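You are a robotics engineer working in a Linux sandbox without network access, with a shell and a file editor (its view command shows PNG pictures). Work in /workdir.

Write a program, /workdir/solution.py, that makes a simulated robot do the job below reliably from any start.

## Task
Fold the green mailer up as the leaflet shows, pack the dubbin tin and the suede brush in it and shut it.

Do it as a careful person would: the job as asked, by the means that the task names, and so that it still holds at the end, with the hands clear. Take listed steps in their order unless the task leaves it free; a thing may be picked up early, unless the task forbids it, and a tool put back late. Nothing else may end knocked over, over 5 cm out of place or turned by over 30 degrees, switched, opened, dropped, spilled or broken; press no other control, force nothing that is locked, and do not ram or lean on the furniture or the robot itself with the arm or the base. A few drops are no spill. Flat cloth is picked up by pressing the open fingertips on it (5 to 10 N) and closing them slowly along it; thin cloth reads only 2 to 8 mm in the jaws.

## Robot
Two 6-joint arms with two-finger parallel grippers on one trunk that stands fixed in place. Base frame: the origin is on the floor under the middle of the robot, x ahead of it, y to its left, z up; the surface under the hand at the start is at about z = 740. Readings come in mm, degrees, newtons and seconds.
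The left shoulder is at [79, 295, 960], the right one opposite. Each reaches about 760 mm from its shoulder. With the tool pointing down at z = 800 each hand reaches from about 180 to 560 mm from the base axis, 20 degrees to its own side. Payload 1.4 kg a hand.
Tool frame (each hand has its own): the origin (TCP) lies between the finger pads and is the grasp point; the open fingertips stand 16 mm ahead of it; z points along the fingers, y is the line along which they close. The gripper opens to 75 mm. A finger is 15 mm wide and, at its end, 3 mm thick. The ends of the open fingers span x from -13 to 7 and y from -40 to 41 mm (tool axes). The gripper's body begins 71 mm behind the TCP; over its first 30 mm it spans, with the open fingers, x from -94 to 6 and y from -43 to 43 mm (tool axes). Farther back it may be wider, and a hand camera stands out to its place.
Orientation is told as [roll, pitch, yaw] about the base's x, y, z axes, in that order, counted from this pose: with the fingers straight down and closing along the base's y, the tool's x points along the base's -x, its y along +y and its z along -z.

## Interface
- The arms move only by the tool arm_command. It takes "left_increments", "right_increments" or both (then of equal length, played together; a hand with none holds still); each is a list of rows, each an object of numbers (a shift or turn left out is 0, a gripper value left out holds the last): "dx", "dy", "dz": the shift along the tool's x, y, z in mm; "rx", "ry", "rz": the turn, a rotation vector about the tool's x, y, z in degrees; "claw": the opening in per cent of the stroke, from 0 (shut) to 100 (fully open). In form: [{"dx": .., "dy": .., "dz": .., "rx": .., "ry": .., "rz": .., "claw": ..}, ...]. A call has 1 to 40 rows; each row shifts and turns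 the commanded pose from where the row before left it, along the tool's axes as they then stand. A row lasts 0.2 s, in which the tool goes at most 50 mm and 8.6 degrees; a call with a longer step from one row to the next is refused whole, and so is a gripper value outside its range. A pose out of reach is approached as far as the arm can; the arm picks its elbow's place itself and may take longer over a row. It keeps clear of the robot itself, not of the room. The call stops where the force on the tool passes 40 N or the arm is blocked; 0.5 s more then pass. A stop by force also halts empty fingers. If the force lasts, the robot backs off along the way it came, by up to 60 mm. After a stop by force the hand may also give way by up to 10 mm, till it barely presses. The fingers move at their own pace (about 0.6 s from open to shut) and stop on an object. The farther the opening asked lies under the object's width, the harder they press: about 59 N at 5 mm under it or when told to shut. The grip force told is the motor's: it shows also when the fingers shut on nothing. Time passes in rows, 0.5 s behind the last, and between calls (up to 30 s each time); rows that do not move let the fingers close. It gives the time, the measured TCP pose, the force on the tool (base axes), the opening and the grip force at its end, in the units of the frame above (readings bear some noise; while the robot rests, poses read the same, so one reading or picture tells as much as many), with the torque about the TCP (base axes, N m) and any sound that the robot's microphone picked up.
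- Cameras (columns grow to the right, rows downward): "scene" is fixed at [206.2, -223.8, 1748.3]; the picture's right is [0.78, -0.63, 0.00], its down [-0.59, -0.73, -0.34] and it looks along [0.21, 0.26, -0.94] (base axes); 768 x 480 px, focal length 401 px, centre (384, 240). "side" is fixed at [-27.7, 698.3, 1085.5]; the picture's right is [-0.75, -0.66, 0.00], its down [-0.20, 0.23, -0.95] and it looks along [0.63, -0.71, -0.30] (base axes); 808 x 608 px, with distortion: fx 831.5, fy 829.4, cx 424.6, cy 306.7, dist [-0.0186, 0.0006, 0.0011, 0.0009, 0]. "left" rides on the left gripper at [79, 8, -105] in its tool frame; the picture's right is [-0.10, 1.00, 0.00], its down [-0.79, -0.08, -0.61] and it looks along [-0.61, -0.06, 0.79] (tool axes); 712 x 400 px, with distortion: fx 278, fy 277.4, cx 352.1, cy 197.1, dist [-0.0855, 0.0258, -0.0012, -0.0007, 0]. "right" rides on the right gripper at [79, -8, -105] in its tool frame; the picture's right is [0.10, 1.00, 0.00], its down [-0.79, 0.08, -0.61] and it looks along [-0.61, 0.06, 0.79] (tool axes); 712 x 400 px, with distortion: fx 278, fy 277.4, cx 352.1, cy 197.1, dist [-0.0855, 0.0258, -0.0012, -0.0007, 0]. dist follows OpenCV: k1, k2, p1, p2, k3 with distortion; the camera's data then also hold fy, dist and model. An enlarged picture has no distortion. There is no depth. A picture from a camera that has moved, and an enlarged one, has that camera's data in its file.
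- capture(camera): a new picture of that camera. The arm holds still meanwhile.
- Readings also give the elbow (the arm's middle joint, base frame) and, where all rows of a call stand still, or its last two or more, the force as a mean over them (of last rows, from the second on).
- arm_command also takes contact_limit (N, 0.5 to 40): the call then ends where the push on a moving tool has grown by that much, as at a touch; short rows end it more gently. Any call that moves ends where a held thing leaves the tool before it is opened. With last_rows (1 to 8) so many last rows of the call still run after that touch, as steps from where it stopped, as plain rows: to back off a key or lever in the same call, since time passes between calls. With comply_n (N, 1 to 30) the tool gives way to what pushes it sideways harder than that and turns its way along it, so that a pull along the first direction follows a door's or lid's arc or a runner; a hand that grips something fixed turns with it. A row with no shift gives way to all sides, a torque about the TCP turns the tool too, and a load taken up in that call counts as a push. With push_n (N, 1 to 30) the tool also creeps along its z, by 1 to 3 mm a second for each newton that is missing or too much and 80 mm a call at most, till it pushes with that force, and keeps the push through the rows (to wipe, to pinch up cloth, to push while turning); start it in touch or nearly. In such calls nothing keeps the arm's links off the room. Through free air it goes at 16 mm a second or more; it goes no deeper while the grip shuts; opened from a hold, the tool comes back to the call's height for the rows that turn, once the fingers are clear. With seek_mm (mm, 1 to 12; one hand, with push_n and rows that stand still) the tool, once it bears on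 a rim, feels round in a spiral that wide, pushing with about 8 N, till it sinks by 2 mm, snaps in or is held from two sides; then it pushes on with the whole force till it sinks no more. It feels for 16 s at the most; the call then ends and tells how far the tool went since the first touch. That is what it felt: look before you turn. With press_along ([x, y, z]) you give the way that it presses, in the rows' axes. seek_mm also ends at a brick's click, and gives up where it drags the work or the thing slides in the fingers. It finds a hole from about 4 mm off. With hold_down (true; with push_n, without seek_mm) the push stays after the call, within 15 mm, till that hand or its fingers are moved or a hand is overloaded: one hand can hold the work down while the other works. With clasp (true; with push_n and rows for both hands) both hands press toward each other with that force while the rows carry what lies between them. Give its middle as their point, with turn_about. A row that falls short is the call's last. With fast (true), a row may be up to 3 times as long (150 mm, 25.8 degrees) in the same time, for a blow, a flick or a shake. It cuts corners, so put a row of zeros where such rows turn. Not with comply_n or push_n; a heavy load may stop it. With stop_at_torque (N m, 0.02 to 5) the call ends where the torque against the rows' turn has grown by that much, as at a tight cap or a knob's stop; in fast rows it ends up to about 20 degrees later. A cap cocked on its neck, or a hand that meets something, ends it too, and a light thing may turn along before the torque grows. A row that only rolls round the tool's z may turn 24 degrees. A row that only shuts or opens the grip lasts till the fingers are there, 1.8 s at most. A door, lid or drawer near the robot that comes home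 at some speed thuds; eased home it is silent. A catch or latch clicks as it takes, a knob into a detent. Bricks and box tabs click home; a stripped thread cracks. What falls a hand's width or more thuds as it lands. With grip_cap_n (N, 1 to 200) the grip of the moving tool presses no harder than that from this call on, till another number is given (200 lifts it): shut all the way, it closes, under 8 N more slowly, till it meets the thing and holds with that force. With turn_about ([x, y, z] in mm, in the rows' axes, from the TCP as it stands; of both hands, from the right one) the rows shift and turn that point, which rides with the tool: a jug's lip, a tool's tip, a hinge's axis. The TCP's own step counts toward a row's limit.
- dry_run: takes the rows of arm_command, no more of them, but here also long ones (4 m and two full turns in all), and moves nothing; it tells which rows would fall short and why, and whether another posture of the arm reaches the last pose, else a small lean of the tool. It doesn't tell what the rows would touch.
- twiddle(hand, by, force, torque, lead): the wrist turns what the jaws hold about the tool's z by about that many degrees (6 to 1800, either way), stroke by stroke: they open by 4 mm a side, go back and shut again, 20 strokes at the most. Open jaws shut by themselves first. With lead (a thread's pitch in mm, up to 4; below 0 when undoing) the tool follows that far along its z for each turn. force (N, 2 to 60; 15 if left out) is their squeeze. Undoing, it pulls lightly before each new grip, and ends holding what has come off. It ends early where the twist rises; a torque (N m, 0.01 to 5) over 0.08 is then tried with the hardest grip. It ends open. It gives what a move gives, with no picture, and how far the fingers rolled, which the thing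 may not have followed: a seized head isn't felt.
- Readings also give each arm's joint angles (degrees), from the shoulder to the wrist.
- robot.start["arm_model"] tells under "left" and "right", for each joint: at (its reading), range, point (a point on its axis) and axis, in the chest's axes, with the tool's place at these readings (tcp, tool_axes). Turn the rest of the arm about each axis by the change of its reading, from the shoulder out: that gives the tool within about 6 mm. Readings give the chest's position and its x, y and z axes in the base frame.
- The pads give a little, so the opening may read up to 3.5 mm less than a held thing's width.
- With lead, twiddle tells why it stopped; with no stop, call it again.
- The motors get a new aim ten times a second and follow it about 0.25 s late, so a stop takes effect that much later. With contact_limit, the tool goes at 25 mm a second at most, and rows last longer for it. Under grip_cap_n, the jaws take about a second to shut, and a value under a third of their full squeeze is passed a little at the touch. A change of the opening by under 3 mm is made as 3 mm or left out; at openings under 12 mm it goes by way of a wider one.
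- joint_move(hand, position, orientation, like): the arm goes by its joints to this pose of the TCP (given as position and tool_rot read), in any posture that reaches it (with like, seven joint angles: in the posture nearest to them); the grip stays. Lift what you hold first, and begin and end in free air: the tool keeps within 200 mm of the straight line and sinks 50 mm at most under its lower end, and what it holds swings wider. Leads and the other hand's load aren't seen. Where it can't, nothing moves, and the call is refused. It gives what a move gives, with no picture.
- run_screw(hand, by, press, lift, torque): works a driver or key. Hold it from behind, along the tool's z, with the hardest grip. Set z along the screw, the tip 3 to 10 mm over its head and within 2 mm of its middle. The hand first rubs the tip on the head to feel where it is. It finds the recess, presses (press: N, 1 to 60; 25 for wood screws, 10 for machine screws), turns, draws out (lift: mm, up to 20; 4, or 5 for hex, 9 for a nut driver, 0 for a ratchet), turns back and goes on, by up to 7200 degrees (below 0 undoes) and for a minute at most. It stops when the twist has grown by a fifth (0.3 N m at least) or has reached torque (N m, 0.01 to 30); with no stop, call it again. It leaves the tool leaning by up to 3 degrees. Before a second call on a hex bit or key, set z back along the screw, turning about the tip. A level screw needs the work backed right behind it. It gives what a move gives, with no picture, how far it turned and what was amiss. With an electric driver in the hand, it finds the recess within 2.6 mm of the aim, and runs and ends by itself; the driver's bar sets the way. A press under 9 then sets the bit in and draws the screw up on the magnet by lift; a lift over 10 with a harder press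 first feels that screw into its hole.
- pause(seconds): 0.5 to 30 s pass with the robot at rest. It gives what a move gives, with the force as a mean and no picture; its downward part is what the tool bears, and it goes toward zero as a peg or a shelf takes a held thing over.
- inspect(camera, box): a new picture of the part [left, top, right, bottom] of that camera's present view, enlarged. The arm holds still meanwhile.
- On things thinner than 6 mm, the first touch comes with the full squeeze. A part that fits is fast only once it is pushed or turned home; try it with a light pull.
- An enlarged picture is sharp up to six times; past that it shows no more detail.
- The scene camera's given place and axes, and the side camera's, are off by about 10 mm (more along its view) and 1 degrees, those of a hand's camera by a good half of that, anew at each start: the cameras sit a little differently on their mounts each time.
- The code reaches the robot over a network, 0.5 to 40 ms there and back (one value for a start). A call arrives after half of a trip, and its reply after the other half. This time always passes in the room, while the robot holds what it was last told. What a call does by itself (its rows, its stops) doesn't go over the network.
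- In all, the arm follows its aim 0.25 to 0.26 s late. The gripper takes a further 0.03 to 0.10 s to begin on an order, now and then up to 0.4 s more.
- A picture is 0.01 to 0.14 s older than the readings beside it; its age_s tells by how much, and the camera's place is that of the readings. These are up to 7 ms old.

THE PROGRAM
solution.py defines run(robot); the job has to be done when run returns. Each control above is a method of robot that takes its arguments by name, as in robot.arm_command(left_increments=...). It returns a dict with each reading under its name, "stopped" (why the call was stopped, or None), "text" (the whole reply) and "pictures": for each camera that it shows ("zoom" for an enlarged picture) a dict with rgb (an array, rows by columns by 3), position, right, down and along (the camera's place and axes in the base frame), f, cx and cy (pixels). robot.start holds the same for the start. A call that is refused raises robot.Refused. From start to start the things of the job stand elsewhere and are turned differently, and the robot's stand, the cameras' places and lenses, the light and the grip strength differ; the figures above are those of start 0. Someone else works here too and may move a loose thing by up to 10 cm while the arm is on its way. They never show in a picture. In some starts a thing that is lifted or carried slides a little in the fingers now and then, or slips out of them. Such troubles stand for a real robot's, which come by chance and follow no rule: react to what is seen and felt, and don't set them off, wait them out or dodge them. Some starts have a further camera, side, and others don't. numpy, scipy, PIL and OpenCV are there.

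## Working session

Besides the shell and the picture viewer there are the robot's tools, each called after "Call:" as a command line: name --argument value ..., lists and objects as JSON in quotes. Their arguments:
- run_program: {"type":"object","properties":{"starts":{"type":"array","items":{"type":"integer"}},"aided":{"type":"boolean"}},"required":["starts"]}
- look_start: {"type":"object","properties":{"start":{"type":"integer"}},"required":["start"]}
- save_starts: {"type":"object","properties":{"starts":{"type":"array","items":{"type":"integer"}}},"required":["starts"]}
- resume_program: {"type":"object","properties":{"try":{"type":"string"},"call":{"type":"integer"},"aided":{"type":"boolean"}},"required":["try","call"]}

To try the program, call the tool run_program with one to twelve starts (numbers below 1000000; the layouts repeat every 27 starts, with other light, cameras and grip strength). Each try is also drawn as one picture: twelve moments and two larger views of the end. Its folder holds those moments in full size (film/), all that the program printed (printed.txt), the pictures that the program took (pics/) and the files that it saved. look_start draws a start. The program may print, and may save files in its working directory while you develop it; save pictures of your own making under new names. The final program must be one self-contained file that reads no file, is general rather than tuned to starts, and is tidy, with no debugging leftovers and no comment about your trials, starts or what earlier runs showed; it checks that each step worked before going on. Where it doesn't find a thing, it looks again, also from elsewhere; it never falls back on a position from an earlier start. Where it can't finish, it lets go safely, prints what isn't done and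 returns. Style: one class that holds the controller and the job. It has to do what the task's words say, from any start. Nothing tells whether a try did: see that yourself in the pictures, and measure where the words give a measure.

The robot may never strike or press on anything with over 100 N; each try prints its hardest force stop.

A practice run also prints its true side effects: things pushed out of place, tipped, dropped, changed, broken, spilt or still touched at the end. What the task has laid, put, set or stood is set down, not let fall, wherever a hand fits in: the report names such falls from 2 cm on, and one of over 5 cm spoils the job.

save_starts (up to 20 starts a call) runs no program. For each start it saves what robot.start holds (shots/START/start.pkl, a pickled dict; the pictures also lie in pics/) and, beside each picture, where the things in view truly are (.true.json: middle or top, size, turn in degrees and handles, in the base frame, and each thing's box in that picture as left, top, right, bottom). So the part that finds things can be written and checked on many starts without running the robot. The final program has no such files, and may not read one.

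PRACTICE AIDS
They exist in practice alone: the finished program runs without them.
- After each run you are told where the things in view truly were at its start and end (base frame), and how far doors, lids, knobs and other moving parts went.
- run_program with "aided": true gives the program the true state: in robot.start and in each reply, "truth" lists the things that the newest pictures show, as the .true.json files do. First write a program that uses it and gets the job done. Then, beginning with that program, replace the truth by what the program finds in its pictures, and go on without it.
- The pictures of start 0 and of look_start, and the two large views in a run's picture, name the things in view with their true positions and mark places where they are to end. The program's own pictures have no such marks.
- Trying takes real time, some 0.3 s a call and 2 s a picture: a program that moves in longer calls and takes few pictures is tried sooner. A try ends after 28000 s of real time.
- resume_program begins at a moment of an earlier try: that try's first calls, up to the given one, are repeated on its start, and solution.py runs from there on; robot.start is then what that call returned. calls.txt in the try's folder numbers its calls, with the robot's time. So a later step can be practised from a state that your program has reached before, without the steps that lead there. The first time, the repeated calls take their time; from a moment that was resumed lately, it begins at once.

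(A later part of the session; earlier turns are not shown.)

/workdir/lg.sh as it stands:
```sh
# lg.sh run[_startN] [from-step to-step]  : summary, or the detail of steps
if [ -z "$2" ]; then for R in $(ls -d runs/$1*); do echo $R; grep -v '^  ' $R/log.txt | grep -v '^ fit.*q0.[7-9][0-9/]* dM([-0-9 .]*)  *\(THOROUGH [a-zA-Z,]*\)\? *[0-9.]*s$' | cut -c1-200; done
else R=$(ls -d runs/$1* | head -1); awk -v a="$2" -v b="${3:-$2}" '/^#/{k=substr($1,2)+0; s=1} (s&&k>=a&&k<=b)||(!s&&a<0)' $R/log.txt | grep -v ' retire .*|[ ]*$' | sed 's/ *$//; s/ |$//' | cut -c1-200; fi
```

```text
truly, at the end (base frame, mm): green mailer middle [440.0, -4.0, 741.0], turned 5.0 degrees; dubbin tin middle [406.0, 12.0, 753.0], turned 48.0 degrees; green mailer inside top [440.0, 0.0, 743.0], turned 5.0 degrees; suede brush middle [465.0, 0.0, 755.0], turned 93.0 degrees; scrap tray middle [510.0, -465.0, 752.0], turned -90.0 degrees; boot stud middle [558.0, -600.0, 870.0], turned -90.0 degrees; worn stud middle [602.0, -600.0, 866.0], turned -90.0 degrees; green mailer left front ear middle [358.0, -42.0, 765.0], turned to 89.5 degrees (shut 90.0, open 0.0); green mailer front wall middle [445.0, -57.0, 766.0], turned to 89.5 degrees (shut 90.0, open 0.0); green mailer tuck flap middle [445.0, -54.0, 765.0], turned to 87.9 degrees (shut 90.0, open 0.0); green mailer back wall middle [436.0, 49.0, 766.0], turned to 91.1 degrees (shut 90.0, open 0.0); green mailer left wall top middle [355.0, -11.0, 791.0], turned to 80.1 degrees (shut 90.0, open 0.0); green mailer left back ear middle [353.0, 19.0, 764.0], turned to 89.5 degrees (shut 90.0, open 0.0); green mailer left outer wall middle [352.0, -12.0, 766.0], turned to 89.5 degrees (shut 90.0, open 0.0); green mailer left inner wall middle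 [359.0, -11.0, 768.0], turned to 98.9 degrees (shut 90.0, open 0.0); green mailer left lid wing middle [367.0, -10.0, 771.0], turned to 102.2 degrees (shut 90.0, open 0.0)
truly, parts that move: green mailer left inner wall turns from 90 (shut) to 0 (open) degrees: 0 at the start, 0 to 107.4 on the way, 98.9 at the end; green mailer left wall top turns from 90 (shut) to 0 (open) degrees: 0 at the start, 0 to 99 on the way, 80.1 at the end; green mailer right front ear turns from 90 (shut) to 0 (open) degrees: -0 at the start, -27.9 to 158.4 on the way, 89.5 at the end; green mailer left front ear turns from 90 (shut) to 0 (open) degrees: -0 at the start, -27.9 to 153.4 on the way, 89.5 at the end; green mailer left outer wall turns from 90 (shut) to 0 (open) degrees: -0 at the start, -0.2 to 90.5 on the way, 89.5 at the end; green mailer left back ear turns from 90 (shut) to 0 (open) degrees: 0 at the start, -26.5 to 144.3 on the way, 89.5 at the end; green mailer left lid wing turns from 90 (shut) to 0 (open) degrees: 0 at the start, 0 to 172 on the way, 102.2 at the end; green mailer front wall turns from 90 (shut) to 0 (open) degrees: 0 at the start, 0 to 146.2 on the way, 89.5 at the end

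start 0: the program ran to its end; ended at 1519 s after 860 calls; force stops 0; side effects: none; picture: runs/091_start0/film.png
truly, at the start (base frame, mm): green mailer middle [410.0, 142.0, 741.0], turned -117.0 degrees; dubbin tin middle [665.0, 304.0, 750.0], turned 159.0 degrees; green mailer inside top [414.0, 140.0, 743.0], turned -117.0 degrees; suede brush middle [561.0, -125.0, 752.0], turned 64.0 degrees; green mailer front wall middle [341.0, 178.0, 741.0], turned to 0.0 degrees (shut 90.0, open 0.0); green mailer left front ear middle [392.0, 273.0, 741.0], turned to -0.0 degrees (shut 90.0, open 0.0); boot stud middle [508.0, -500.0, 870.0], turned -90.0 degrees; green mailer left outer wall middle [462.0, 243.0, 741.0], turned to -0.0 degrees (shut 90.0, open 0.0); green mailer right front ear middle [293.0, 81.0, 741.0], turned to -0.0 degrees (shut 90.0, open 0.0); green mailer left wall top middle [475.0, 267.0, 741.0], turned to 0.0 degrees (shut 90.0, open 0.0); scrap tray middle [460.0, -365.0, 752.0], turned -90.0 degrees; green mailer left inner wall middle [487.0, 292.0, 741.0], turned to 0.0 degrees (shut 90.0, open 0.0); green mailer right outer wall middle [359.0, 42.0, 741.0], turned to -0.0 degrees (shut 90.0, open 0.0); green mailer back wall middle [480.0, 106.0, 741.0], turned to -0.0 degrees (shut 90.0, open 0.0); worn stud middle [552.0, -500.0, 866.0], turned -90.0 degrees; green mailer left back ear middle [528.0, 203.0, 741.0], turned to 0.0 degrees (shut 90.0, open 0.0)
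truly, at the end (base frame, mm): green mailer middle [437.0, -1.0, 741.0], turned 2.0 degrees; dubbin tin middle [399.0, 14.0, 753.0], turned -116.0 degrees; green mailer inside top [437.0, 3.0, 743.0], turned 2.0 degrees; suede brush middle [455.0, 0.0, 755.0], turned 86.0 degrees; boot stud middle [508.0, -500.0, 870.0], turned -90.0 degrees; scrap tray middle [460.0, -365.0, 752.0], turned -90.0 degrees; worn stud middle [552.0, -500.0, 866.0], turned -90.0 degrees; green mailer front wall middle [439.0, -55.0, 766.0], turned to 89.4 degrees (shut 90.0, open 0.0); green mailer left front ear middle [353.0, -34.0, 765.0], turned to 89.5 degrees (shut 90.0, open 0.0); green mailer tuck flap middle [439.0, -52.0, 765.0], turned to 87.9 degrees (shut 90.0, open 0.0); green mailer back wall middle [435.0, 52.0, 766.0], turned to 91.1 degrees (shut 90.0, open 0.0); green mailer left back ear middle [351.0, 26.0, 764.0], turned to 89.5 degrees (shut 90.0, open 0.0); green mailer left wall top middle [352.0, -4.0, 791.0], turned to 80.5 degrees (shut 90.0, open 0.0); green mailer left lid wing middle [364.0, -3.0, 771.0], turned to 102.1 degrees (shut 90.0, open 0.0); green mailer left outer wall middle [349.0, -4.0, 766.0], turned to 89.5 degrees (shut 90.0, open 0.0); green mailer left inner wall middle [356.0, -4.0, 768.0], turned to 98.5 degrees (shut 90.0, open 0.0)
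truly, parts that move: green mailer front wall turns from 90 (shut) to 0 (open) degrees: 0 at the start, 0 to 145.4 on the way, 89.4 at the end; green mailer left front ear turns from 90 (shut) to 0 (open) degrees: -0 at the start, -26 to 156.8 on the way, 89.5 at the end; green mailer left outer wall turns from 90 (shut) to 0 (open) degrees: -0 at the start, -0 to 90.6 on the way, 89.5 at the end; green mailer right front ear turns from 90 (shut) to 0 (open) degrees: -0 at the start, -26 to 154.8 on the way, 89.5 at the end; green mailer left wall top turns from 90 (shut) to 0 (open) degrees: 0 at the start, 0 to 99 on the way, 80.5 at the end; green mailer left inner wall turns from 90 (shut) to 0 (open) degrees: 0 at the start, 0 to 107.9 on the way, 98.5 at the end; green mailer right outer wall turns from 90 (shut) to 0 (open) degrees: -0 at the start, -0.1 to 90.6 on the way, 89.5 at the end; green mailer back wall turns from 90 (shut) to 0 (open) degrees: -0 at the start, -0.7 to 141.5 on the way, 91.1 at the end

start 25: the program ran to its end; ended at 1474 s after 870 calls; force stops 0; side effects: none; picture: runs/091_start25/film.png
truly, at the start (base frame, mm): green mailer middle [389.0, -166.0, 741.0], turned -31.0 degrees; dubbin tin middle [628.0, 278.0, 750.0], turned -144.0 degrees; green mailer inside top [391.0, -162.0, 743.0], turned -31.0 degrees; suede brush middle [340.0, -330.0, 752.0], turned -101.0 degrees; green mailer left back ear middle [337.0, -44.0, 741.0], turned to 0.0 degrees (shut 90.0, open 0.0); green mailer left inner wall middle [245.0, -79.0, 741.0], turned to -0.0 degrees (shut 90.0, open 0.0); green mailer left lid wing middle [389.0, 17.0, 741.0], turned to 0.0 degrees (shut 90.0, open 0.0); green mailer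 left wall top middle [269.0, -93.0, 741.0], turned to -0.0 degrees (shut 90.0, open 0.0); green mailer left outer wall middle [293.0, -107.0, 741.0], turned to -0.0 degrees (shut 90.0, open 0.0); green mailer front wall middle [349.0, -232.0, 741.0], turned to 0.0 degrees (shut 90.0, open 0.0); green mailer left front ear middle [257.0, -175.0, 741.0], turned to -0.0 degrees (shut 90.0, open 0.0); green mailer back wall middle [430.0, -99.0, 741.0], turned to -0.0 degrees (shut 90.0, open 0.0); green mailer lid middle [469.0, -33.0, 741.0], turned to -0.0 degrees (shut 90.0, open 0.0); green mailer right front ear middle [442.0, -287.0, 741.0], turned to -0.0 degrees (shut 90.0, open 0.0); green mailer tuck flap middle [507.0, 29.0, 741.0], turned to -0.0 degrees (shut 90.0, open 0.0); green mailer right outer wall middle [486.0, -224.0, 741.0], turned to -0.0 degrees (shut 90.0, open 0.0)
truly, at the end (base frame, mm): green mailer middle [449.0, -16.0, 741.0], turned 1.0 degrees; dubbin tin middle [418.0, 3.0, 753.0], turned -31.0 degrees; green mailer inside top [449.0, -12.0, 743.0], turned 1.0 degrees; suede brush middle [482.0, -11.0, 755.0], turned -89.0 degrees; scrap tray middle [410.0, -465.0, 752.0], turned -90.0 degrees; boot stud middle [458.0, -600.0, 870.0], turned -90.0 degrees; worn stud middle [502.0, -600.0, 866.0], turned -90.0 degrees; green mailer left front ear middle [365.0, -48.0, 765.0], turned to 89.5 degrees (shut 90.0, open 0.0); green mailer front wall middle [451.0, -70.0, 766.0], turned to 89.5 degrees (shut 90.0, open 0.0); green mailer tuck flap middle [451.0, -67.0, 765.0], turned to 87.9 degrees (shut 90.0, open 0.0); green mailer left wall top middle [364.0, -18.0, 791.0], turned to 80.8 degrees (shut 90.0, open 0.0); green mailer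 back wall middle [448.0, 37.0, 766.0], turned to 91.1 degrees (shut 90.0, open 0.0); green mailer left back ear middle [364.0, 12.0, 764.0], turned to 89.5 degrees (shut 90.0, open 0.0); green mailer left outer wall middle [361.0, -18.0, 766.0], turned to 89.5 degrees (shut 90.0, open 0.0); green mailer left lid wing middle [376.0, -17.0, 771.0], turned to 102.0 degrees (shut 90.0, open 0.0); green mailer left inner wall middle [368.0, -18.0, 768.0], turned to 98.2 degrees (shut 90.0, open 0.0)
truly, parts that move: green mailer left back ear turns from 90 (shut) to 0 (open) degrees: 0 at the start, -27.7 to 145.8 on the way, 89.5 at the end; green mailer left inner wall turns from 90 (shut) to 0 (open) degrees: -0 at the start, -0 to 106.7 on the way, 98.2 at the end; green mailer left lid wing turns from 90 (shut) to 0 (open) degrees: 0 at the start, 0 to 172 on the way, 102 at the end; green mailer left wall top turns from 90 (shut) to 0 (open) degrees: -0 at the start, -0 to 99.4 on the way, 80.8 at the end; green mailer left outer wall turns from 90 (shut) to 0 (open) degrees: -0 at the start, -0 to 90.6 on the way, 89.5 at the end; green mailer front wall turns from 90 (shut) to 0 (open) degrees: 0 at the start, 0 to 147.5 on the way, 89.5 at the end; green mailer left front ear turns from 90 (shut) to 0 (open) degrees: -0 at the start, -31.6 to 154 on the way, 89.5 at the end; green mailer back wall turns from 90 (shut) to 0 (open) degrees: -0 at the start, -0.3 to 147.6 on the way, 91.1 at the end
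```

```bash
cd /workdir && for s in 1 8 10 12 13 15 16 21 23 20 0 25; do echo "== $s"; cat runs/091_start$s/printed.txt | grep -v '^ ' | cut -c1-150 | head -12; done; grep -v '^ ' runs/091_start13/log.txt | cut -c1-200 | tail -42
```

```text
== 1
== 8
== 10
== 12
== 13
== 15
== 16
== 21
== 23
== 20
== 0
== 25
BEARINGS edge 292.0 end 500.0 hub [420.  50.] desk [445.  50.] berth [420   0   0] mount [4.7 2.3 4.7] [-6.6  2.9 -3.3] err [-0.6  2.4 -3.4  4.2 -0.2 -0.8 -0.6  2.8 -4.2  5.1  2.4  0.2]
#0 t23.0 [M=435,10,-22] -> set the brush aside
#1 t57.8 [M=435,11,-22] -> turn the blank by up to 30 degrees
#2 t79.7 [M=405,7,0] -> lift the tuck flap
#3 t121.3 [lid=19 M=405,7,0] -> break the walls' creases
#4 t196.0 [F=21 B=24 lid=23 M=402,2,-1] -> raise the front wall
#5 t254.4 [F=86 B=24 lid=23 lfe=-10 rfe=-10 M=402,2,-1] -> raise the back wall
#6 t311.2 [F=84 B=68 lfe=-10 rfe=-10 M=400,-71,-4] -> slide the blank back between the hands
#7 t348.9 [F=84 B=63 lfe=-10 rfe=-10 M=430,-8,-3] -> raise the back wall
#8 t401.1 [F=82 B=85 lfe=-10 lbe=-6 rfe=-10 rbe=-6 M=431,-19,-2] -> turn the box to face the robot
#9 t430.4 [F=82 B=86 lid=3 lfe=-10 lbe=-6 rfe=-10 rbe=-6 M=461,50,-89] -> fold the right ears in
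#10 t498.7 [F=78 B=74 lid=2 lfe=-10 lbe=-6 rfe=88 rbe=88 M=460,51,-89] -> fold the left ears in
#11 t565.8 [F=77 B=76 lid=2 lfe=94 lbe=85 rfe=88 rbe=88 M=459,50,-89] -> curl the right flap
#12 t618.9 [F=77 B=76 lid=2 lfe=94 lbe=85 rfe=88 rbe=88 rt=8 ri=11 M=456,52,-89] -> square the walls for the right side
#13 t685.4 [F=86 B=75 lid=-2 lfe=94 lbe=85 rfe=88 rbe=88 rt=8 ri=11 M=456,54,-87] -> raise the right wall
#14 t741.3 [F=86 B=77 lfe=94 lbe=85 rfe=88 rbe=86 ro=51 rt=36 ri=28 M=454,56,-87] -> roll the right wall in
#15 t817.1 [F=85 B=81 lfe=94 lbe=85 rfe=88 rbe=88 ro=52 rt=36 ri=71 M=453,57,-87] -> square the walls for the right side
#16 t863.8 [F=85 B=86 lfe=94 lbe=85 rfe=88 rbe=88 ro=52 rt=36 ri=71 M=452,57,-87] -> roll the right wall in
#17 t949.5 [F=85 B=85 lfe=94 lbe=85 rfe=88 rbe=88 ro=52 rt=36 ri=72 M=451,58,-87] -> roll the right wall in
#18 t1027.1 [F=85 B=85 lfe=94 lbe=85 rfe=88 rbe=88 ro=52 rt=36 ri=72 M=450,58,-87] -> roll the right wall in
#19 t1107.9 [F=86 B=85 lfe=94 lbe=85 rfe=88 rbe=88 ro=52 rt=36 ri=72 M=449,58,-87] -> roll the right wall in
#20 t1185.7 [F=86 B=85 lfe=94 lbe=85 rfe=88 rbe=88 ro=52 rt=36 ri=73 M=449,59,-88] -> roll the right wall in
!! Not done: could not roll the right wall in (5 tries were not enough); the steps after that are left undone.
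END t1186 calls 673 wall 1259
```

```bash
cd /workdir && cat src/g_fold.py
```

```text
    # ------------------------------------------------------------ the front and back walls

    def lift_tuck(self, side):
        """Hold the front wall down and raise the tuck flap's edge by friction, till the lid's crease takes a set."""
        self.use_frame(self.state, side)
        self.fly(-side, [(0, -110, 160), (0, -72, 70)], lean(-90, 12, 0), 0)
        self.glance(-side)
        rotation = lean(90, 8, 0)
        self.use_finger(side, rotation, 75, (0, 1, 0))
        self.fly(side, [(0, 256, 160), (0, 256, 60)], rotation, 75)
        self.glance(side)
        z = self.touch(side, 0, 257)
        self.pin(-side, 0, -72, 24)
        self.disturb("lid", "tuck")
        self.move(side, [(0, 256, z - 1), (0, 218, z - 1.5)], [rotation, lean(90, 12, 0)], step=5)
        bends = ((4, 4, 1), (8, 9, 2), (12, 15, 4), (14, 21, 5), (14, 27, 5), (14, 32, 5))
        self.move(side, [tuck_edge(0, *bend) + (0, -30, z + 1.5) for bend in bends], step=14)
        self.wait(5)
        self.move(side, [tuck_edge(0, 8, 32, 3) + (0, -5, 0), tuck_edge(0, 3, 28, 2) + (0, 25, 0), (0, 300, 80)])
        self.expect({"lid": 20})
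        self.lift(-side, UP * 70)

    def break_creases(self, side):
        """Take the tuck flap and bend the blank at the front wall's crease, then at the back wall's."""
        def bend(front, back, lid, tuck):
            rotation = turn([front + back + lid + tuck - 90, 0, 0]) @ turn([0, skew, 0]) @ lean(0, 0, 0)
            return tuck_edge(front, back, lid, tuck, 24) + (20, 0, 0), rotation

        def follow(*bends):
            self.move(side, *zip(*(bend(*angles) for angles in bends)), step=15)
            self.check_grip(side, 1, 7)

        self.use_frame(self.state, side)
        front, back, lid = map(self.angle, ("front", "back", "lid"))
        skew = np.clip((self.in_room((20 * side, 290, 0))[0] - 270) / 4, 0, 25)
        y, tilt = (-72, 12) if front < 6 else (0, 28)
        self.fly(-side, [(0, -110, 160), (0, y, 70)], lean(-90, tilt, 0), 0)
        self.glance(-side)
        self.pin(-side, 0, y, 24)
        spot, rotation = bend(0, back, lid, 0)[0] + UP * 5, bend(0, back, lid, max(0, 30 - lid - back))[1]
        self.point[side] = -TIP
        self.fly(side, [spot + (0, 70, 130), spot - rotation[:, 2] * 70], rotation, 50)
        self.glance(side)
        self.disturb("front", "back", "lid", "tuck")
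        self.move(side, spot, rotation, step=15)
        self.grip(side, 20, 1, 7)
        if front < 6:
            follow(*((angle, 5, 30, -0.3 * angle) for angle in (15, 30, 45, 55)))
            self.wait(3)
            self.expect({"front": 20})
            follow((35, 0, 30, -7), (22, 0, 30, -4))
            self.lift(-side, (0, -15, 60))
            follow((10, 0, 30, -2), (-2, 0, 30, 0))
            self.fly(-side, (0, 0, 60), lean(-90, 28, 0))
            self.pin(-side, 0, 0, 22)
        follow(*((0, angle, 32 - 0.1 * angle, -0.3 * angle) for angle in (15, 30, 50, 65, 78)))
        self.wait(4)
        follow((0, 45, 20, 0))
        self.jaws(side, 50)
        self.shift(side, -60 * self.attitude(side)[:, 2])
        self.expect({"back": 30, "lid": 28, "tuck": -4})
        self.lift(-side, (0, -30, 80))

    def sweep_wall(self, side, out, x, start, floor):
        """Get under the front (out -1) or the back wall, and roll it well past upright."""
        def path(*arc):
            return ([hinge + radius * upright(angle) * (1, out, 1) for angle, radius, _ in arc],
                    [lean(90 * out, tilt, 0) for *_, tilt in arc])

        hinge = np.array([x, 53.5 * out, floor + CARD / 2])
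        self.move(side, *path(*start), step=10)
        rising = [(angle, 37 + 2 * out, 56 - angle / 6) for angle in (30, 42, 55, 70, 85)]
        self.steer(side, *path(*rising, (100, 35 + out, 40), (115, 36 + out, 37), (128, 38, 31), (140, 39, 26)),
                   tolerance=5, tries=3, give=30)
        self.move(side, (self.tip(side) * 2 + self.aim(side)) / 3, step=5, rest=4, push_n=12)

    def set_wall(self, side, out, force):
        """Keep the overfolded wall pressed down until its crease has taken a set, and let it rise."""
        self.shift(side, UP * 0, rest=7, push_n=force)
        self.wait(8)
        self.move(side, self.aim(side) + np.array([(0, 20, 20), (0, 70, 28), (0, 110, 50)]) * (1, out, 1))
        self.command[side] = self.reading(side)

    def raise_front(self, side):
        """The hand on the lid's side holds the base while the other folds the front wall."""
        self.use_frame(self.state, side)
        self.fly(-side, [(25, -130, 160), (25, -120, 70)], lean(-90, 50, 0), 0)
        self.glance(-side)
        floor = self.touch(-side, 25, -117)
        self.fly(side, [(0, 90, 230), (0, 20, 120), (0, 20, 80)], lean(90, 25, 0), 0)
        self.glance(side)
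        self.pin(side, 0, 20, 16)
        self.disturb("front", "front ear", side=1)
        self.disturb("back", "lid", "front ear", side=-1)
        self.sweep_wall(-side, -1, 25, ((0, 55, 50), (0, 42, 50), (15, 39, 50)), floor)
        self.set_wall(-side, -1, 13)
        self.expect({"front": 85})
        self.lift(side, (0, 10, 120))

    def raise_back(self, side):
        """The hand on the front wall's side holds the base while the other gets under the lid and folds the back."""
        self.use_frame(self.state, side)
        self.fly(-side, [(0, -60, 170), (0, -18, 80)], lean(-90, 20, 0), 0)
        self.glance(-side)
        self.pin(-side, 0, -18, 16)
        self.fly(side, [(0, 250, 190), (0, 230, 110), (0, 180, 45)], lean(90, 55, 0), 0)
        self.disturb("front", "back", "lid", "tuck", "back ear", side=1)
        self.disturb("back ear", side=-1)
        self.sweep_wall(side, 1, 0, ((12, 70, 55), (18, 42, 55)), 0)
        self.lift(-side, (0, -25, 58))
        self.move(-side, (0, -180, 120), lean(-90, 30, 0), step=20)
        self.set_wall(side, 1, 16)
        self.move(side, (0, 200, 70), lean(90, 45, 0))
        self.expect({"back": 86, "lid": 0})

    # ------------------------------------------------------------ the ears and the side walls

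    def hold_base(self, side, force=20):
        """With the other hand, hold the base down in the half that is away from this hand's work."""
        self.use_frame(self.state, -side)
        self.fly(-side, [(160, -40, 190), (60, -10, 110)], lean(-24, 30, 0), 0)
        self.glance(-side)
        self.move(-side, (42, -5, 60))
        self.pin(-side, 36, -4, force)
        self.use_frame(self.state, side)

    def free_base(self, side):
        self.lift(-side, (-10, 0, 100))
        self.move(-side, (-190, -40, 160))

    def fold_ears(self, side):
        """Sweep those of this side's ears that stand out round into the box, past square."""
        self.hold_base(side)
        self.disturb("front ear", "back ear", "front", "back", "lid", side=side)
        self.fly(side, [(190, -60, 170), (170, -50, 90)], lean(-15, 40, -105), 0)
        self.glance(side)
        if self.angle("front ear", side) < 78:
            self.fly(side, [(150, -92, 60), (118, -92, 17)], lean(-15, 58, -105))
            self.move(side, [(116, -48, 16), (104, -30, 17), (84, -27, 20), (54, -36, 21)], step=10)
            self.wait(6)
            self.move(side, [(90, -25, 19), (135, -15, 25)], step=20)
            self.expect({"front ear": 90}, side)
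        if self.angle("back ear", side) < 78:
            self.fly(side, [(165, 0, 25), (170, 100, 20), (116, 96, 17)], lean(-32, 58, -122))
            self.move(side, [(114, 52, 16), (104, 32, 17), (84, 28, 20), (55, 35, 21)], step=10)
            self.wait(6)
            self.move(side, [(90, 25, 19), (135, 10, 30)], step=20)
            self.expect({"back ear": 90}, side)
        self.move(side, (180, 0, 70))
        self.free_base(side)

    def curl_flap(self, side):
        """Raise the side flap's edge by friction, and bend it till it stays off the bench."""
        def path(*points):
            return [(x, -14, floor + z) for x, z in points]

        self.hold_base(side)
        rotation = wall_hand(8)
        self.use_finger(side, rotation, 75, (1, 0, 0))
        self.fly(side, [(205, -14, 170), (205, -14, 50)], rotation, 75)
        self.glance(side)
        floor = self.touch(side, 199, -14)
        self.disturb("outer", "top", "inner", side=side)
        self.move(side, path((198, -1), (175, -1)), [rotation, wall_hand(12)], step=5)
        self.move(side, path((174, 12), (169, 25), (160, 36), (146, 44)), step=6)
        self.wait(5)
        self.move(side, path((180, 45), (205, 50), (215, 90)))
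        self.expect({"outer": 1, "top": 12, "inner": 12}, side)
        self.free_base(side)

    def raise_side(self, side):
        """Get under the flap, stand the outer wall up, and fold the flap over by pushing just above the wall."""
        def on_flap(angle):
            return (88.2, -10, 50.6) + (20 * heading(angle) + 4 * heading(angle - 90))[[0, 2, 1]]

        self.hold_base(side)
        self.fly(side, [(215, -10, 150), (210, -10, 60)], wall_hand(50), 0)
        self.glance(side)
        floor = self.touch(side, 204, -10)
        self.disturb("outer", "top", "inner", "front ear", "back ear", "front", "back", side=side)
        arc = ((178, 0, 50), (173, 6, 50), (163, 14, 50), (150, 24, 50), (135, 36, 50), (118, 49, 45), (102, 60, 38),
               (90, 68, 30))
        self.move(side, [(x, -10, floor + z) for x, z, _ in arc], [wall_hand(tilt) for *_, tilt in arc], step=8)
        self.steer(side, [on_flap(angle) for angle in (110, 130, 150, 170, 190, 205)], wall_hand(28), beside=-side)
        self.wait(6)
        self.move(side, [(66, -10, 62), (90, -10, 85), (130, -10, 100)], step=8)
        self.move(side, (190, -20, 140))
        self.expect({"outer": 50, "top": 68, "inner": 14}, side)
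        self.free_base(side)

    def square_walls(self, side):
        """Push the front and back walls upright, so that their ears clear the side walls' tops."""
        self.hold_base(side)
        self.disturb("front", "back", "lid")
        self.fly(side, [(190, -60, 170), (170, -70, 110)], lean(-15, 40, -105), 0)
        self.glance(side)
        if self.angle("back") < 85:
            self.fly(side, [(200, 0, 110), (190, 95, 60), (130, 95, 30), (68, 85, 28)], lean(0, 58, -90))
            self.move(side, (68, 53, 28), step=6, rest=5)
            self.move(side, (68, 76, 28), step=1)
            self.move(side, [(130, 95, 30), (190, 95, 60), (200, 0, 110), (150, -95, 90)], step=38)
        if self.angle("front") < 85:
            self.fly(side, [(80, -90, 50), (55, -85, 30)], lean(-60, 45, -120))
            self.move(side, (55, -52, 30), step=6, rest=5)
            self.move(side, (55, -76, 30), step=2)
            self.move(side, [(80, -90, 100), (180, -20, 130)])
        self.free_base(side)

    def roll_wall(self, side):
        """Stand the outer wall up and bring the inner one down in the open fingers, then seat its tabs."""
        def press(*poses):
            for x, z, outward, opening in poses:
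                self.use_finger(side, wall_hand(outward), opening, (1, 0, 0))
                self.move(side, (x, -7, z), wall_hand(outward), opening, step=8)

        self.hold_base(side, 14)
        self.clicks[side] = 0
        self.fly(side, [(190, -20, 170), (150, -15, 120)], wall_hand(10), 48)
        self.glance(side)
        self.disturb("outer", "top", "inner", "front", "back", "lid", side=side)
        if self.wall_down(side):
            self.fly(side, (85, -7, 85), wall_hand(0), 34)
        else:
            self.use_finger(side, wall_hand(38), 48, (1, 0, 0))
            z = 38 if self.flap(side) < 100 and self.angle("outer", side) > 45 else 28
            self.fly(side, [(195, -7, 90), (195, -7, 60), (185, -7, z)], wall_hand(38))
            press((118, z, 38, 48), (87, 38, 38, 48))
            press((94, 31, 22, 44), (96, 26, 9, 40), (96, 16, 2, 36))
        press((95, 9, 0, 34))
        self.point[side], self.holding[side] = np.zeros(3), 26
        for _ in range(3):
            if not self.move(side, (85, -7, 12), opening=0, rest=6, grip_cap_n=45, contact_limit=40):
                break
            self.hold_down(-side, 14)
        self.seat_tabs(side)
        self.move(side, [(85, -7, 90), (190, -20, 140)])
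        self.expect(dict(zip(("outer", "top", "inner"), (90, 80, 99) if self.clicks[side] else (52, 50, 64))), side)
        self.free_base(side)

    def seat_tabs(self, side):
        """Draw the inner wall down in a light pinch until its tabs click into their slots."""
        x = self.tip(side)[0]
        for pinch in (8, 13, 18, 24):
            if self.clicks[side] > 1:
                break
            self.jaws(side, 16)
            self.move(side, (x, -7, 26), step=5)
            self.grip(side, pinch)
            if self.clicks[side] < 2:
                self.shift(side, -UP * 15, step=2, contact_limit=24)
        self.jaws(side, 22)
        self.move(side, (x, -7, 70), step=10)

    def flap(self, side):
        """How far the inner wall is folded against the outer one."""
        return self.angle("top", side) + self.angle("inner", side)

    def wall_down(self, side):
        return self.angle("outer", side) > 78 and self.flap(side) > 160

    def check_wall(self, side):
        """A side wall is done once it is seen to stand and both its tabs have clicked, or it stays down for good."""
        if self.clicks[side] > 1 and self.angle("outer", side) > 72 or self.wall_down(side) and self.tries[self.goal] > 2:
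            self.lock({"front ear": 90, "back ear": 90, "outer": 90, "top": 80, "inner": 99}, side)
            if crease("outer", -side) in self.locked:
                self.lock({"front": 89.5, "back": 90.3})

    # ------------------------------------------------------------ the lid

    def fold_wing(self, side):
        """While the other hand holds the lid, sweep a wing round and pinch it flat onto the lid."""
        def beside_lid(x, y):
            return np.array([x, lid + y, 112])

        self.use_frame(self.state, side)
        self.fly(side, [(200, -40, 190), (190, -30, 130)], lean(-20, 30, -20), 44)
        self.glance(side)
        self.grip_lid(-side)
        self.bear_down(-side, 5)
        lid, rotation = 53.5 + 0.71 * (self.tip(-side)[1] - 53.5), lean(-5, 68, -5)
        self.disturb("wing", side=side)
        self.use_finger(side, rotation, 44, (0, 1, 0))
        self.fly(side, [beside_lid(190, 18) + UP * 18, beside_lid(140, 18)], rotation)
        self.steer(side, beside_lid(104, 16), tries=3)
        self.steer(side, [beside_lid(103, -10), beside_lid(94, -22), beside_lid(78, -27)], beside=-side)
        self.wait(2)
        self.move(side, beside_lid(125, -20))
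        self.point[side] = np.zeros(3)
        self.move(side, beside_lid(125, 2))
        self.steer(side, [beside_lid(116, 2), beside_lid(66, 2)], beside=-side)
        self.shift(side, (-8, 0, 0), opening=26, step=3)
        self.grip(side, 12)
        self.wait(6)
        self.jaws(side, 40)
        self.move(side, [beside_lid(130, 0), (200, 0, 130)], step=20)
        self.drop_lid(-side)
        self.expect({"wing": 100}, side)

    def back_box(self):
        """Set the left hand's fingertips behind the box, which would slide away from the right hand."""
        self.use_frame(self.state)
        self.fly(-1, [(-40, 190, 170), (-20, 150, 90)], lean(95, 45, 185), 0)
        self.glance(-1)
        self.fly(-1, [(0, 120, 55), (0, 85, 36)], lean(95, 60, 185))
        self.move(-1, (0, 56, 36), step=8)

    def bend_tuck(self):
        """Take the tuck flap and turn it forward about its crease."""
        self.back_box()
        ajar, tuck = self.ajar(), self.angle("tuck")
        tilt = max(10, 90 - ajar + tuck)
        self.fly(1, [(0, -140, 230), on_tuck(ajar, tuck, 62)], tuck_hand(tilt), 50)
        self.glance(1)
        self.disturb("lid", "tuck")
        self.move(1, on_tuck(ajar, tuck, 13), tuck_hand(tilt), step=10)
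        self.steer(1, on_tuck(ajar, tuck, 13), tolerance=2, tries=3)
        self.grip(1, 40, 1.5, 8)
        for bend in (30, 55, 80, 94):
            if bend > tuck:
                lid = ajar + (92 - ajar) * bend / 94
                self.move(1, on_tuck(lid, bend, 13), tuck_hand(90 - lid + bend), step=10)
        self.wait(6)
        self.move(1, on_tuck(88, 62, 13), tuck_hand(64))
        self.jaws(1, 30)
        self.shift(1, -55 * self.attitude(1)[:, 2])
        self.expect({"tuck": 54})
        self.shift(-1, (0, 100, 40))

    def close_lid(self):
        """Cradle the tuck flap in the open fingers, and lead it down inside the front wall."""
        def rotation(ajar, tuck):
            return tuck_hand(np.clip(tuck - ajar + 25, 14, 48))

        def lead(along, *path):
            self.steer(1, [on_tuck(*bends, along, 2) for bends in path], [rotation(*bends) for bends in path], -1)

        def change_finger(toward, opening):
            self.use_finger(1, tuck_hand(30), self.opening(1), (0, toward, 0))
            spot = self.aim(1)
            self.use_finger(1, tuck_hand(30), opening, (0, toward, 0))
            self.move(1, spot, opening=opening)

        self.back_box()
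        ajar, tuck = self.ajar(), np.clip(self.angle("tuck"), 42, 65)
        self.use_finger(1, tuck_hand(30), 42, (0, -1, 0))
        self.fly(1, [(0, -140, 230), on_tuck(ajar, tuck, 60, 40)], rotation(ajar, tuck), 42)
        self.glance(1)
        self.fly(1, on_tuck(ajar, tuck, 23, 25), rotation(ajar, tuck))
        self.steer(1, on_tuck(ajar, tuck, 23, 12), tolerance=2, tries=3)
        self.expect({"lid": 88, "tuck": 90})
        lead(23, *((lid, max(bend, tuck + 3)) for lid, bend in ((82, 0), (70, 0), (57, 0), (50, 72)) if lid < ajar),
             (45, 88))
        lead(27, (41, 104))
        change_finger(-1, 32)
        lead(27, (36, 117), (28, 123), (20, 120), (15, 114))
        self.use_finger(1, tuck_hand(30), 32, (0, 1, 0))
        self.move(1, self.tip(1) - UP * 4, tuck_hand(14), step=10)
        change_finger(1, 56)
        self.move(1, (0, -26, 46), step=4, contact_limit=8)
        self.wait(4)
        self.move(1, self.tip(1) + (0, -10, 70), step=10)
        self.shift(-1, (0, 100, 40))

    def press_lid(self):
        """Press the lid home near its front edge, and feel how far down it has gone."""
        self.use_frame(self.state)
        self.fly(1, [(0, -90, 170), (0, -70, 130)], tuck_hand(12), 0)
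        self.glance(1)
        self.fly(1, (0, -36, 112))
        self.gap = np.inf
        for limit in (8, 12, 16, 20, 24):
            if not self.move(1, (0, -36, 34), step=5, contact_limit=limit) or self.tip(1)[2] < 39:
                raise RuntimeError("the fingertip does not meet the lid")
            self.shift(1, -UP * 3, step=2)
            self.wait(6)
            self.gap = max(0, self.tip(1)[2] - on_tuck(0)[2] - CARD / 2)
            if self.gap < 5:
                break
            self.move(1, self.tip(1) + UP * 8)
        self.move(1, (0, -38, 130), step=10)
        self.expect({"lid": 180 - self.angle("back") - np.degrees(self.gap / 90), "tuck": 90})
```

```bash
cd /workdir && sh lg.sh 091_start13 14 16 | grep -v 'retire\|hold_base\|clear_hands' | cut -c1-210 | head -90
```

```text
#14 t741.3 [F=86 B=77 lfe=94 lbe=85 rfe=88 rbe=86 ro=51 rt=36 ri=28 M=454,56,-87] -> roll the right wall in
  fit44 left q0.95/155 dM(-8 1 0.2) [ 0.9  1.3 -1.1  4.3  0.7  1.3]   0.1s
  [760] r fly (151 -18 120) e(-1 3 0) F(0 -1 1) o48 H15
  fit45 right q0.84/148 dM(-8 3 0.4) [-0.1  0.8 -0.4  2.6 -0.6 -0.5]   0.4s
  [764] r fly (187 -10 38) e(-2 3 0) F(1 0 1) o48 H14
  [766] r press (118 -10 38) e(0 3 0) F(2 -2 2) o48 H14 | ro=80 rt=42 ri=30
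  [768] r press (91 -10 36) e(-4 3 2) F(5 -4 2) o48 H14 | rfe=91 rbe=93 ro=91 rt=46 ri=33
  [769] r press (90 -6 34) e(4 -1 -3) F(3 -3 2) o44 H14 | rfe=94 rbe=96 rt=58 ri=43
  [770] r press (91 -4 29) e(5 -3 -3) F(0 -1 3) o40 H16 | F=85 B=78 rfe=89 rbe=95 ro=90 rt=65 ri=57
  [772] r press (91 -2 19) e(5 -5 -3) F(2 -1 2) o36 H16 | rbe=89 ro=88 rt=60 ri=83
  [772] r press (91 -2 12) e(4 -5 -3) F(1 -2 2) o34 H16 | rt=59 ri=90
  [774] r  (84 -2 12) e(1 -5 0) F(-1 3 0) o8 H15 | B=80 rfe=90 rbe=90 ro=90 rt=58 ri=121 M=454,57,-87
  [775] r seat_tabs.jaws (82 -4 11) e(3 -3 1) F(-2 3 0) o16 H15 | rt=52 ri=118
  [777] r seat_tabs (82 -6 24) e(2 -1 2) F(1 0 -2) o16 H14 | ri=115
  [779] r seat_tabs.grip (84 -7 25) e(0 0 1) F(-1 4 0) o9 H16 | B=81 rt=59 ri=120
  [782] r seat_tabs (85 -6 18) e(-1 -1 -7) F(2 -2 11) o9 H17 | rt=61 ri=119
  [783] r seat_tabs.jaws (83 -6 13) e(1 -1 -2) F(1 -2 2) o16 H15 | rbe=89 rt=57 ri=114
  [784] r seat_tabs (83 -7 23) e(1 0 3) F(0 1 -2) o16 H14 | rfe=89 rt=55 ri=113
  [787] r seat_tabs.grip (86 -8 23) e(-1 1 3) F(-2 1 -4) o9 H15 | rfe=90 rbe=90 rt=59 ri=120
  [789] r seat_tabs (86 -9 19) e(-2 2 -8) F(2 -5 15) o9 H16 | rt=60 ri=119
  [790] r seat_tabs.jaws (83 -7 14) e(1 0 -3) F(0 -1 2) o16 H16 | rbe=89 rt=57 ri=113
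  [791] r seat_tabs (83 -7 23) e(1 0 3) F(-2 0 -3) o16 H15 | rfe=89 rt=56
  [793] r seat_tabs.grip (85 -8 23) e(-1 1 3) F(-1 1 0) o8 H14 | rfe=90 rbe=90 rt=59 ri=120
  [795] r seat_tabs (86 -8 19) e(-2 1 -8) F(3 -6 17) o9 H16 | rt=60 ri=119 M=454,56,-87
  [796] r seat_tabs.jaws (83 -7 14) e(1 0 -3) F(-1 -1 2) o16 H17 | rbe=89 rt=57 ri=114
  [798] r seat_tabs (83 -7 23) e(1 0 3) F(0 2 -2) o16 H15 | rfe=89 rt=56 ri=113
  [800] r seat_tabs.grip (86 -7 23) e(-2 0 3) F(-2 3 0) o8 H15 | rfe=90 rbe=90 rt=59 ri=121
  [802] r seat_tabs (86 -8 20) e(-2 1 -9) F(1 -3 19) o8 H15 | rt=60 ri=120
  [803] r seat_tabs.jaws (83 -7 14) e(1 0 -3) F(-1 0 1) o22 H16 | rfe=89 rbe=89 ro=89 rt=56 ri=111
  [804] r seat_tabs (83 -5 67) e(1 -2 3) F(0 -1 -2) o21 H15 | rfe=88 rbe=88 ro=53 rt=36 ri=72 M=453,57,-87
  [806] r  (191 -19 137) e(-1 -1 3) F(-1 2 0) o21 H16 | ri=71
  [809] l free_base.lift (-44 -9 112) e(-2 0 2) F(1 0 -2) o0 H2
  [810] l free_base (-191 -33 161) e(1 -7 -1) F(0 1 0) o0 H2 | ro=52
 fit46 scene q0.94/314 dM(-8 2 0.5)    2.5s
#15 t817.1 [F=85 B=81 lfe=94 lbe=85 rfe=88 rbe=88 ro=52 rt=36 ri=71 M=453,57,-87] -> square the walls for the right side
  fit47 left q0.89/151 dM(-8 1 0.5) [ 0.9  1.2 -1.1  4.4  0.7  1.3]   0.1s
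  [837] r fly (171 -71 113) e(-1 1 -3) F(2 -1 1) o0 H21
  fit48 right q0.83/166 dM(-8 3 0.6) [-0.2  0.8 -0.4  2.8 -0.5 -0.5]   0.1s
  [841] r fly (66 82 29) e(2 3 -1) F(1 -4 1) o0 H21 | B=82 M=454,57,-86
  [844] r  (70 60 24) e(-2 -7 4) F(2 6 -3) o0 H20 | B=91 rw=1 M=453,57,-86
  [849] r  (70 77 28) e(-2 -1 0) F(1 -4 1) o0 H20 | B=86 lid=0 M=453,57,-87
  [851] r  (151 -104 91) e(-1 9 -1) F(0 2 -1) o0 H22
  [854] l free_base.lift (-46 -7 114) e(-1 -3 -1) F(1 3 -1) o0 H2 | M=452,57,-87
  [856] l free_base (-193 -33 159) e(3 -7 1) F(0 2 0) o0 H2
 fit49 scene q0.94/312 dM(-8 2 0.6)    1.3s
  find tin scene c1.62 [462. 351.   0.] true [471.0, 350.0, 750.0] 112.0 0
  find brush scene c1.66 [ 589. -195.   16.] true [597.0, -199.0, 752.0] 17.0 0
#16 t863.8 [F=85 B=86 lfe=94 lbe=85 rfe=88 rbe=88 ro=52 rt=36 ri=71 M=452,57,-87] -> roll the right wall in
  fit50 left q0.88/141 dM(-7 3 0.6) [ 0.9  1.2 -1.1  4.3  0.8  1.2]   0.1s
  [888] r fly (148 -19 121) e(2 4 -1) F(1 0 1) o48 H15
  [889] r fly (148 -19 121) e(2 4 -1) F(1 0 2) o48 H15
  [890] r fly (151 -16 118) e(-1 1 2) F(0 -2 0) o48 H15
  fit51 right q0.88/96 dM(-6 2 0.4) [-0.2  1.  -0.7  3.  -0.3 -0.7]   0.1s
  [894] r fly (188 -4 27) e(-3 -3 1) F(0 0 1) o48 H14
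  [895] r fly (188 -4 27) e(-3 -3 1) F(0 -1 1) o48 H14
  [897] r fly (185 -6 28) e(0 -1 0) F(1 0 1) o48 H15
  [899] r press (118 -7 29) e(0 0 -1) F(0 -2 1) o48 H15 | ro=59 rt=37 ri=74
  [900] r press (90 -4 36) e(-3 -3 2) F(3 -2 1) o48 H15 | rfe=90 rbe=90 ro=90 rt=36 ri=71
  [902] r press (91 -3 34) e(3 -4 -3) F(1 -2 2) o44 H15 | B=85 rfe=89 rbe=89 ro=88
  [902] r press (90 -2 31) e(6 -5 -5) F(2 -2 1) o40 H15 | rt=41 ri=82
  [903] r press (90 -2 20) e(6 -5 -4) F(2 -2 1) o36 H15 | ro=86 rt=48 ri=96
  [905] r press (91 -3 13) e(4 -4 -4) F(2 -2 1) o32 H14 | ro=87 rt=47 ri=103
  [907] r  (84 -3 12) e(1 -4 0) F(-2 3 0) o8 H15 | rfe=90 rbe=90 ro=90 rt=59 ri=121 M=452,58,-87
  [908] r seat_tabs.jaws (81 -5 12) e(4 -2 0) F(-1 0 -2) o16 H14 | rt=57 ri=114
  [909] r seat_tabs (81 -6 22) e(3 -1 4) F(-1 1 -3) o16 H17 | rfe=89 rbe=89 rt=54
  [911] r seat_tabs.grip (84 -7 23) e(0 0 3) F(1 0 -1) o9 H14 | rfe=90 rbe=90 rt=58 ri=120
  [913] r seat_tabs (85 -8 19) e(-1 1 -8) F(2 -4 15) o8 H16 | rt=59
  [915] r seat_tabs.jaws (82 -5 14) e(2 -2 -3) F(-1 0 1) o16 H14 | rfe=89 rbe=89 rt=57 ri=114
  [916] r seat_tabs (82 -6 24) e(2 -1 2) F(-1 0 -2) o16 H16 | rt=54
  [918] r seat_tabs.grip (84 -7 24) e(0 0 2) F(1 -1 0) o8 H16 | rfe=90 rbe=90 rt=59 ri=120
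  [920] r seat_tabs (86 -7 20) e(-1 0 -9) F(3 -6 17) o8 H14 | rt=60 M=452,57,-87
  [921] r seat_tabs.jaws (82 -5 15) e(2 -2 -4) F(1 -2 3) o16 H15 | rfe=89 rbe=89 rt=56 ri=114
  [923] r seat_tabs (82 -6 24) e(2 -1 2) F(1 0 -2) o16 H16 | ro=89 rt=55
  [925] r seat_tabs.grip (84 -6 24) e(0 -1 2) F(-2 3 0) o8 H14 | rfe=90 rbe=90 ro=91 rt=58 ri=121
  [927] r seat_tabs (85 -7 20) e(-1 0 -9) F(2 -5 21) o8 H15 | ro=90 rt=59 ri=120
  [928] r seat_tabs.jaws (82 -5 14) e(2 -2 -3) F(0 -1 2) o16 H14 | rfe=89 rbe=89 rt=56 ri=113
  [930] r seat_tabs (83 -6 25) e(1 -1 1) F(-2 2 -2) o16 H17 | ro=89 rt=54
  [932] r seat_tabs.grip (85 -6 26) e(-1 -1 0) F(0 -2 0) o8 H16 | rfe=90 rbe=90 ro=90 rt=58 ri=121
  [934] r seat_tabs (86 -7 21) e(-2 0 -10) F(3 -8 20) o8 H15 | rt=60 ri=120
  [935] r seat_tabs.jaws (82 -5 14) e(2 -2 -3) F(-1 0 1) o22 H15 | rfe=89 rbe=89 ro=89 rt=54 ri=109
  [937] r seat_tabs (84 -5 70) e(0 -2 0) F(0 0 -1) o21 H15 | rfe=88 rbe=88 ro=52 rt=36 ri=72
  [938] r  (189 -12 142) e(1 -8 -2) F(-1 2 -1) o21 H15
  [941] l free_base.lift (-46 -7 113) e(-2 -1 2) F(1 -1 -1) o0 H2 | M=451,58,-87
  [943] l free_base (-194 -35 159) e(4 -5 1) F(1 1 -2) o0 H2
 fit52 scene q0.94/309 dM(-8 2 0.3)    1.6s
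```

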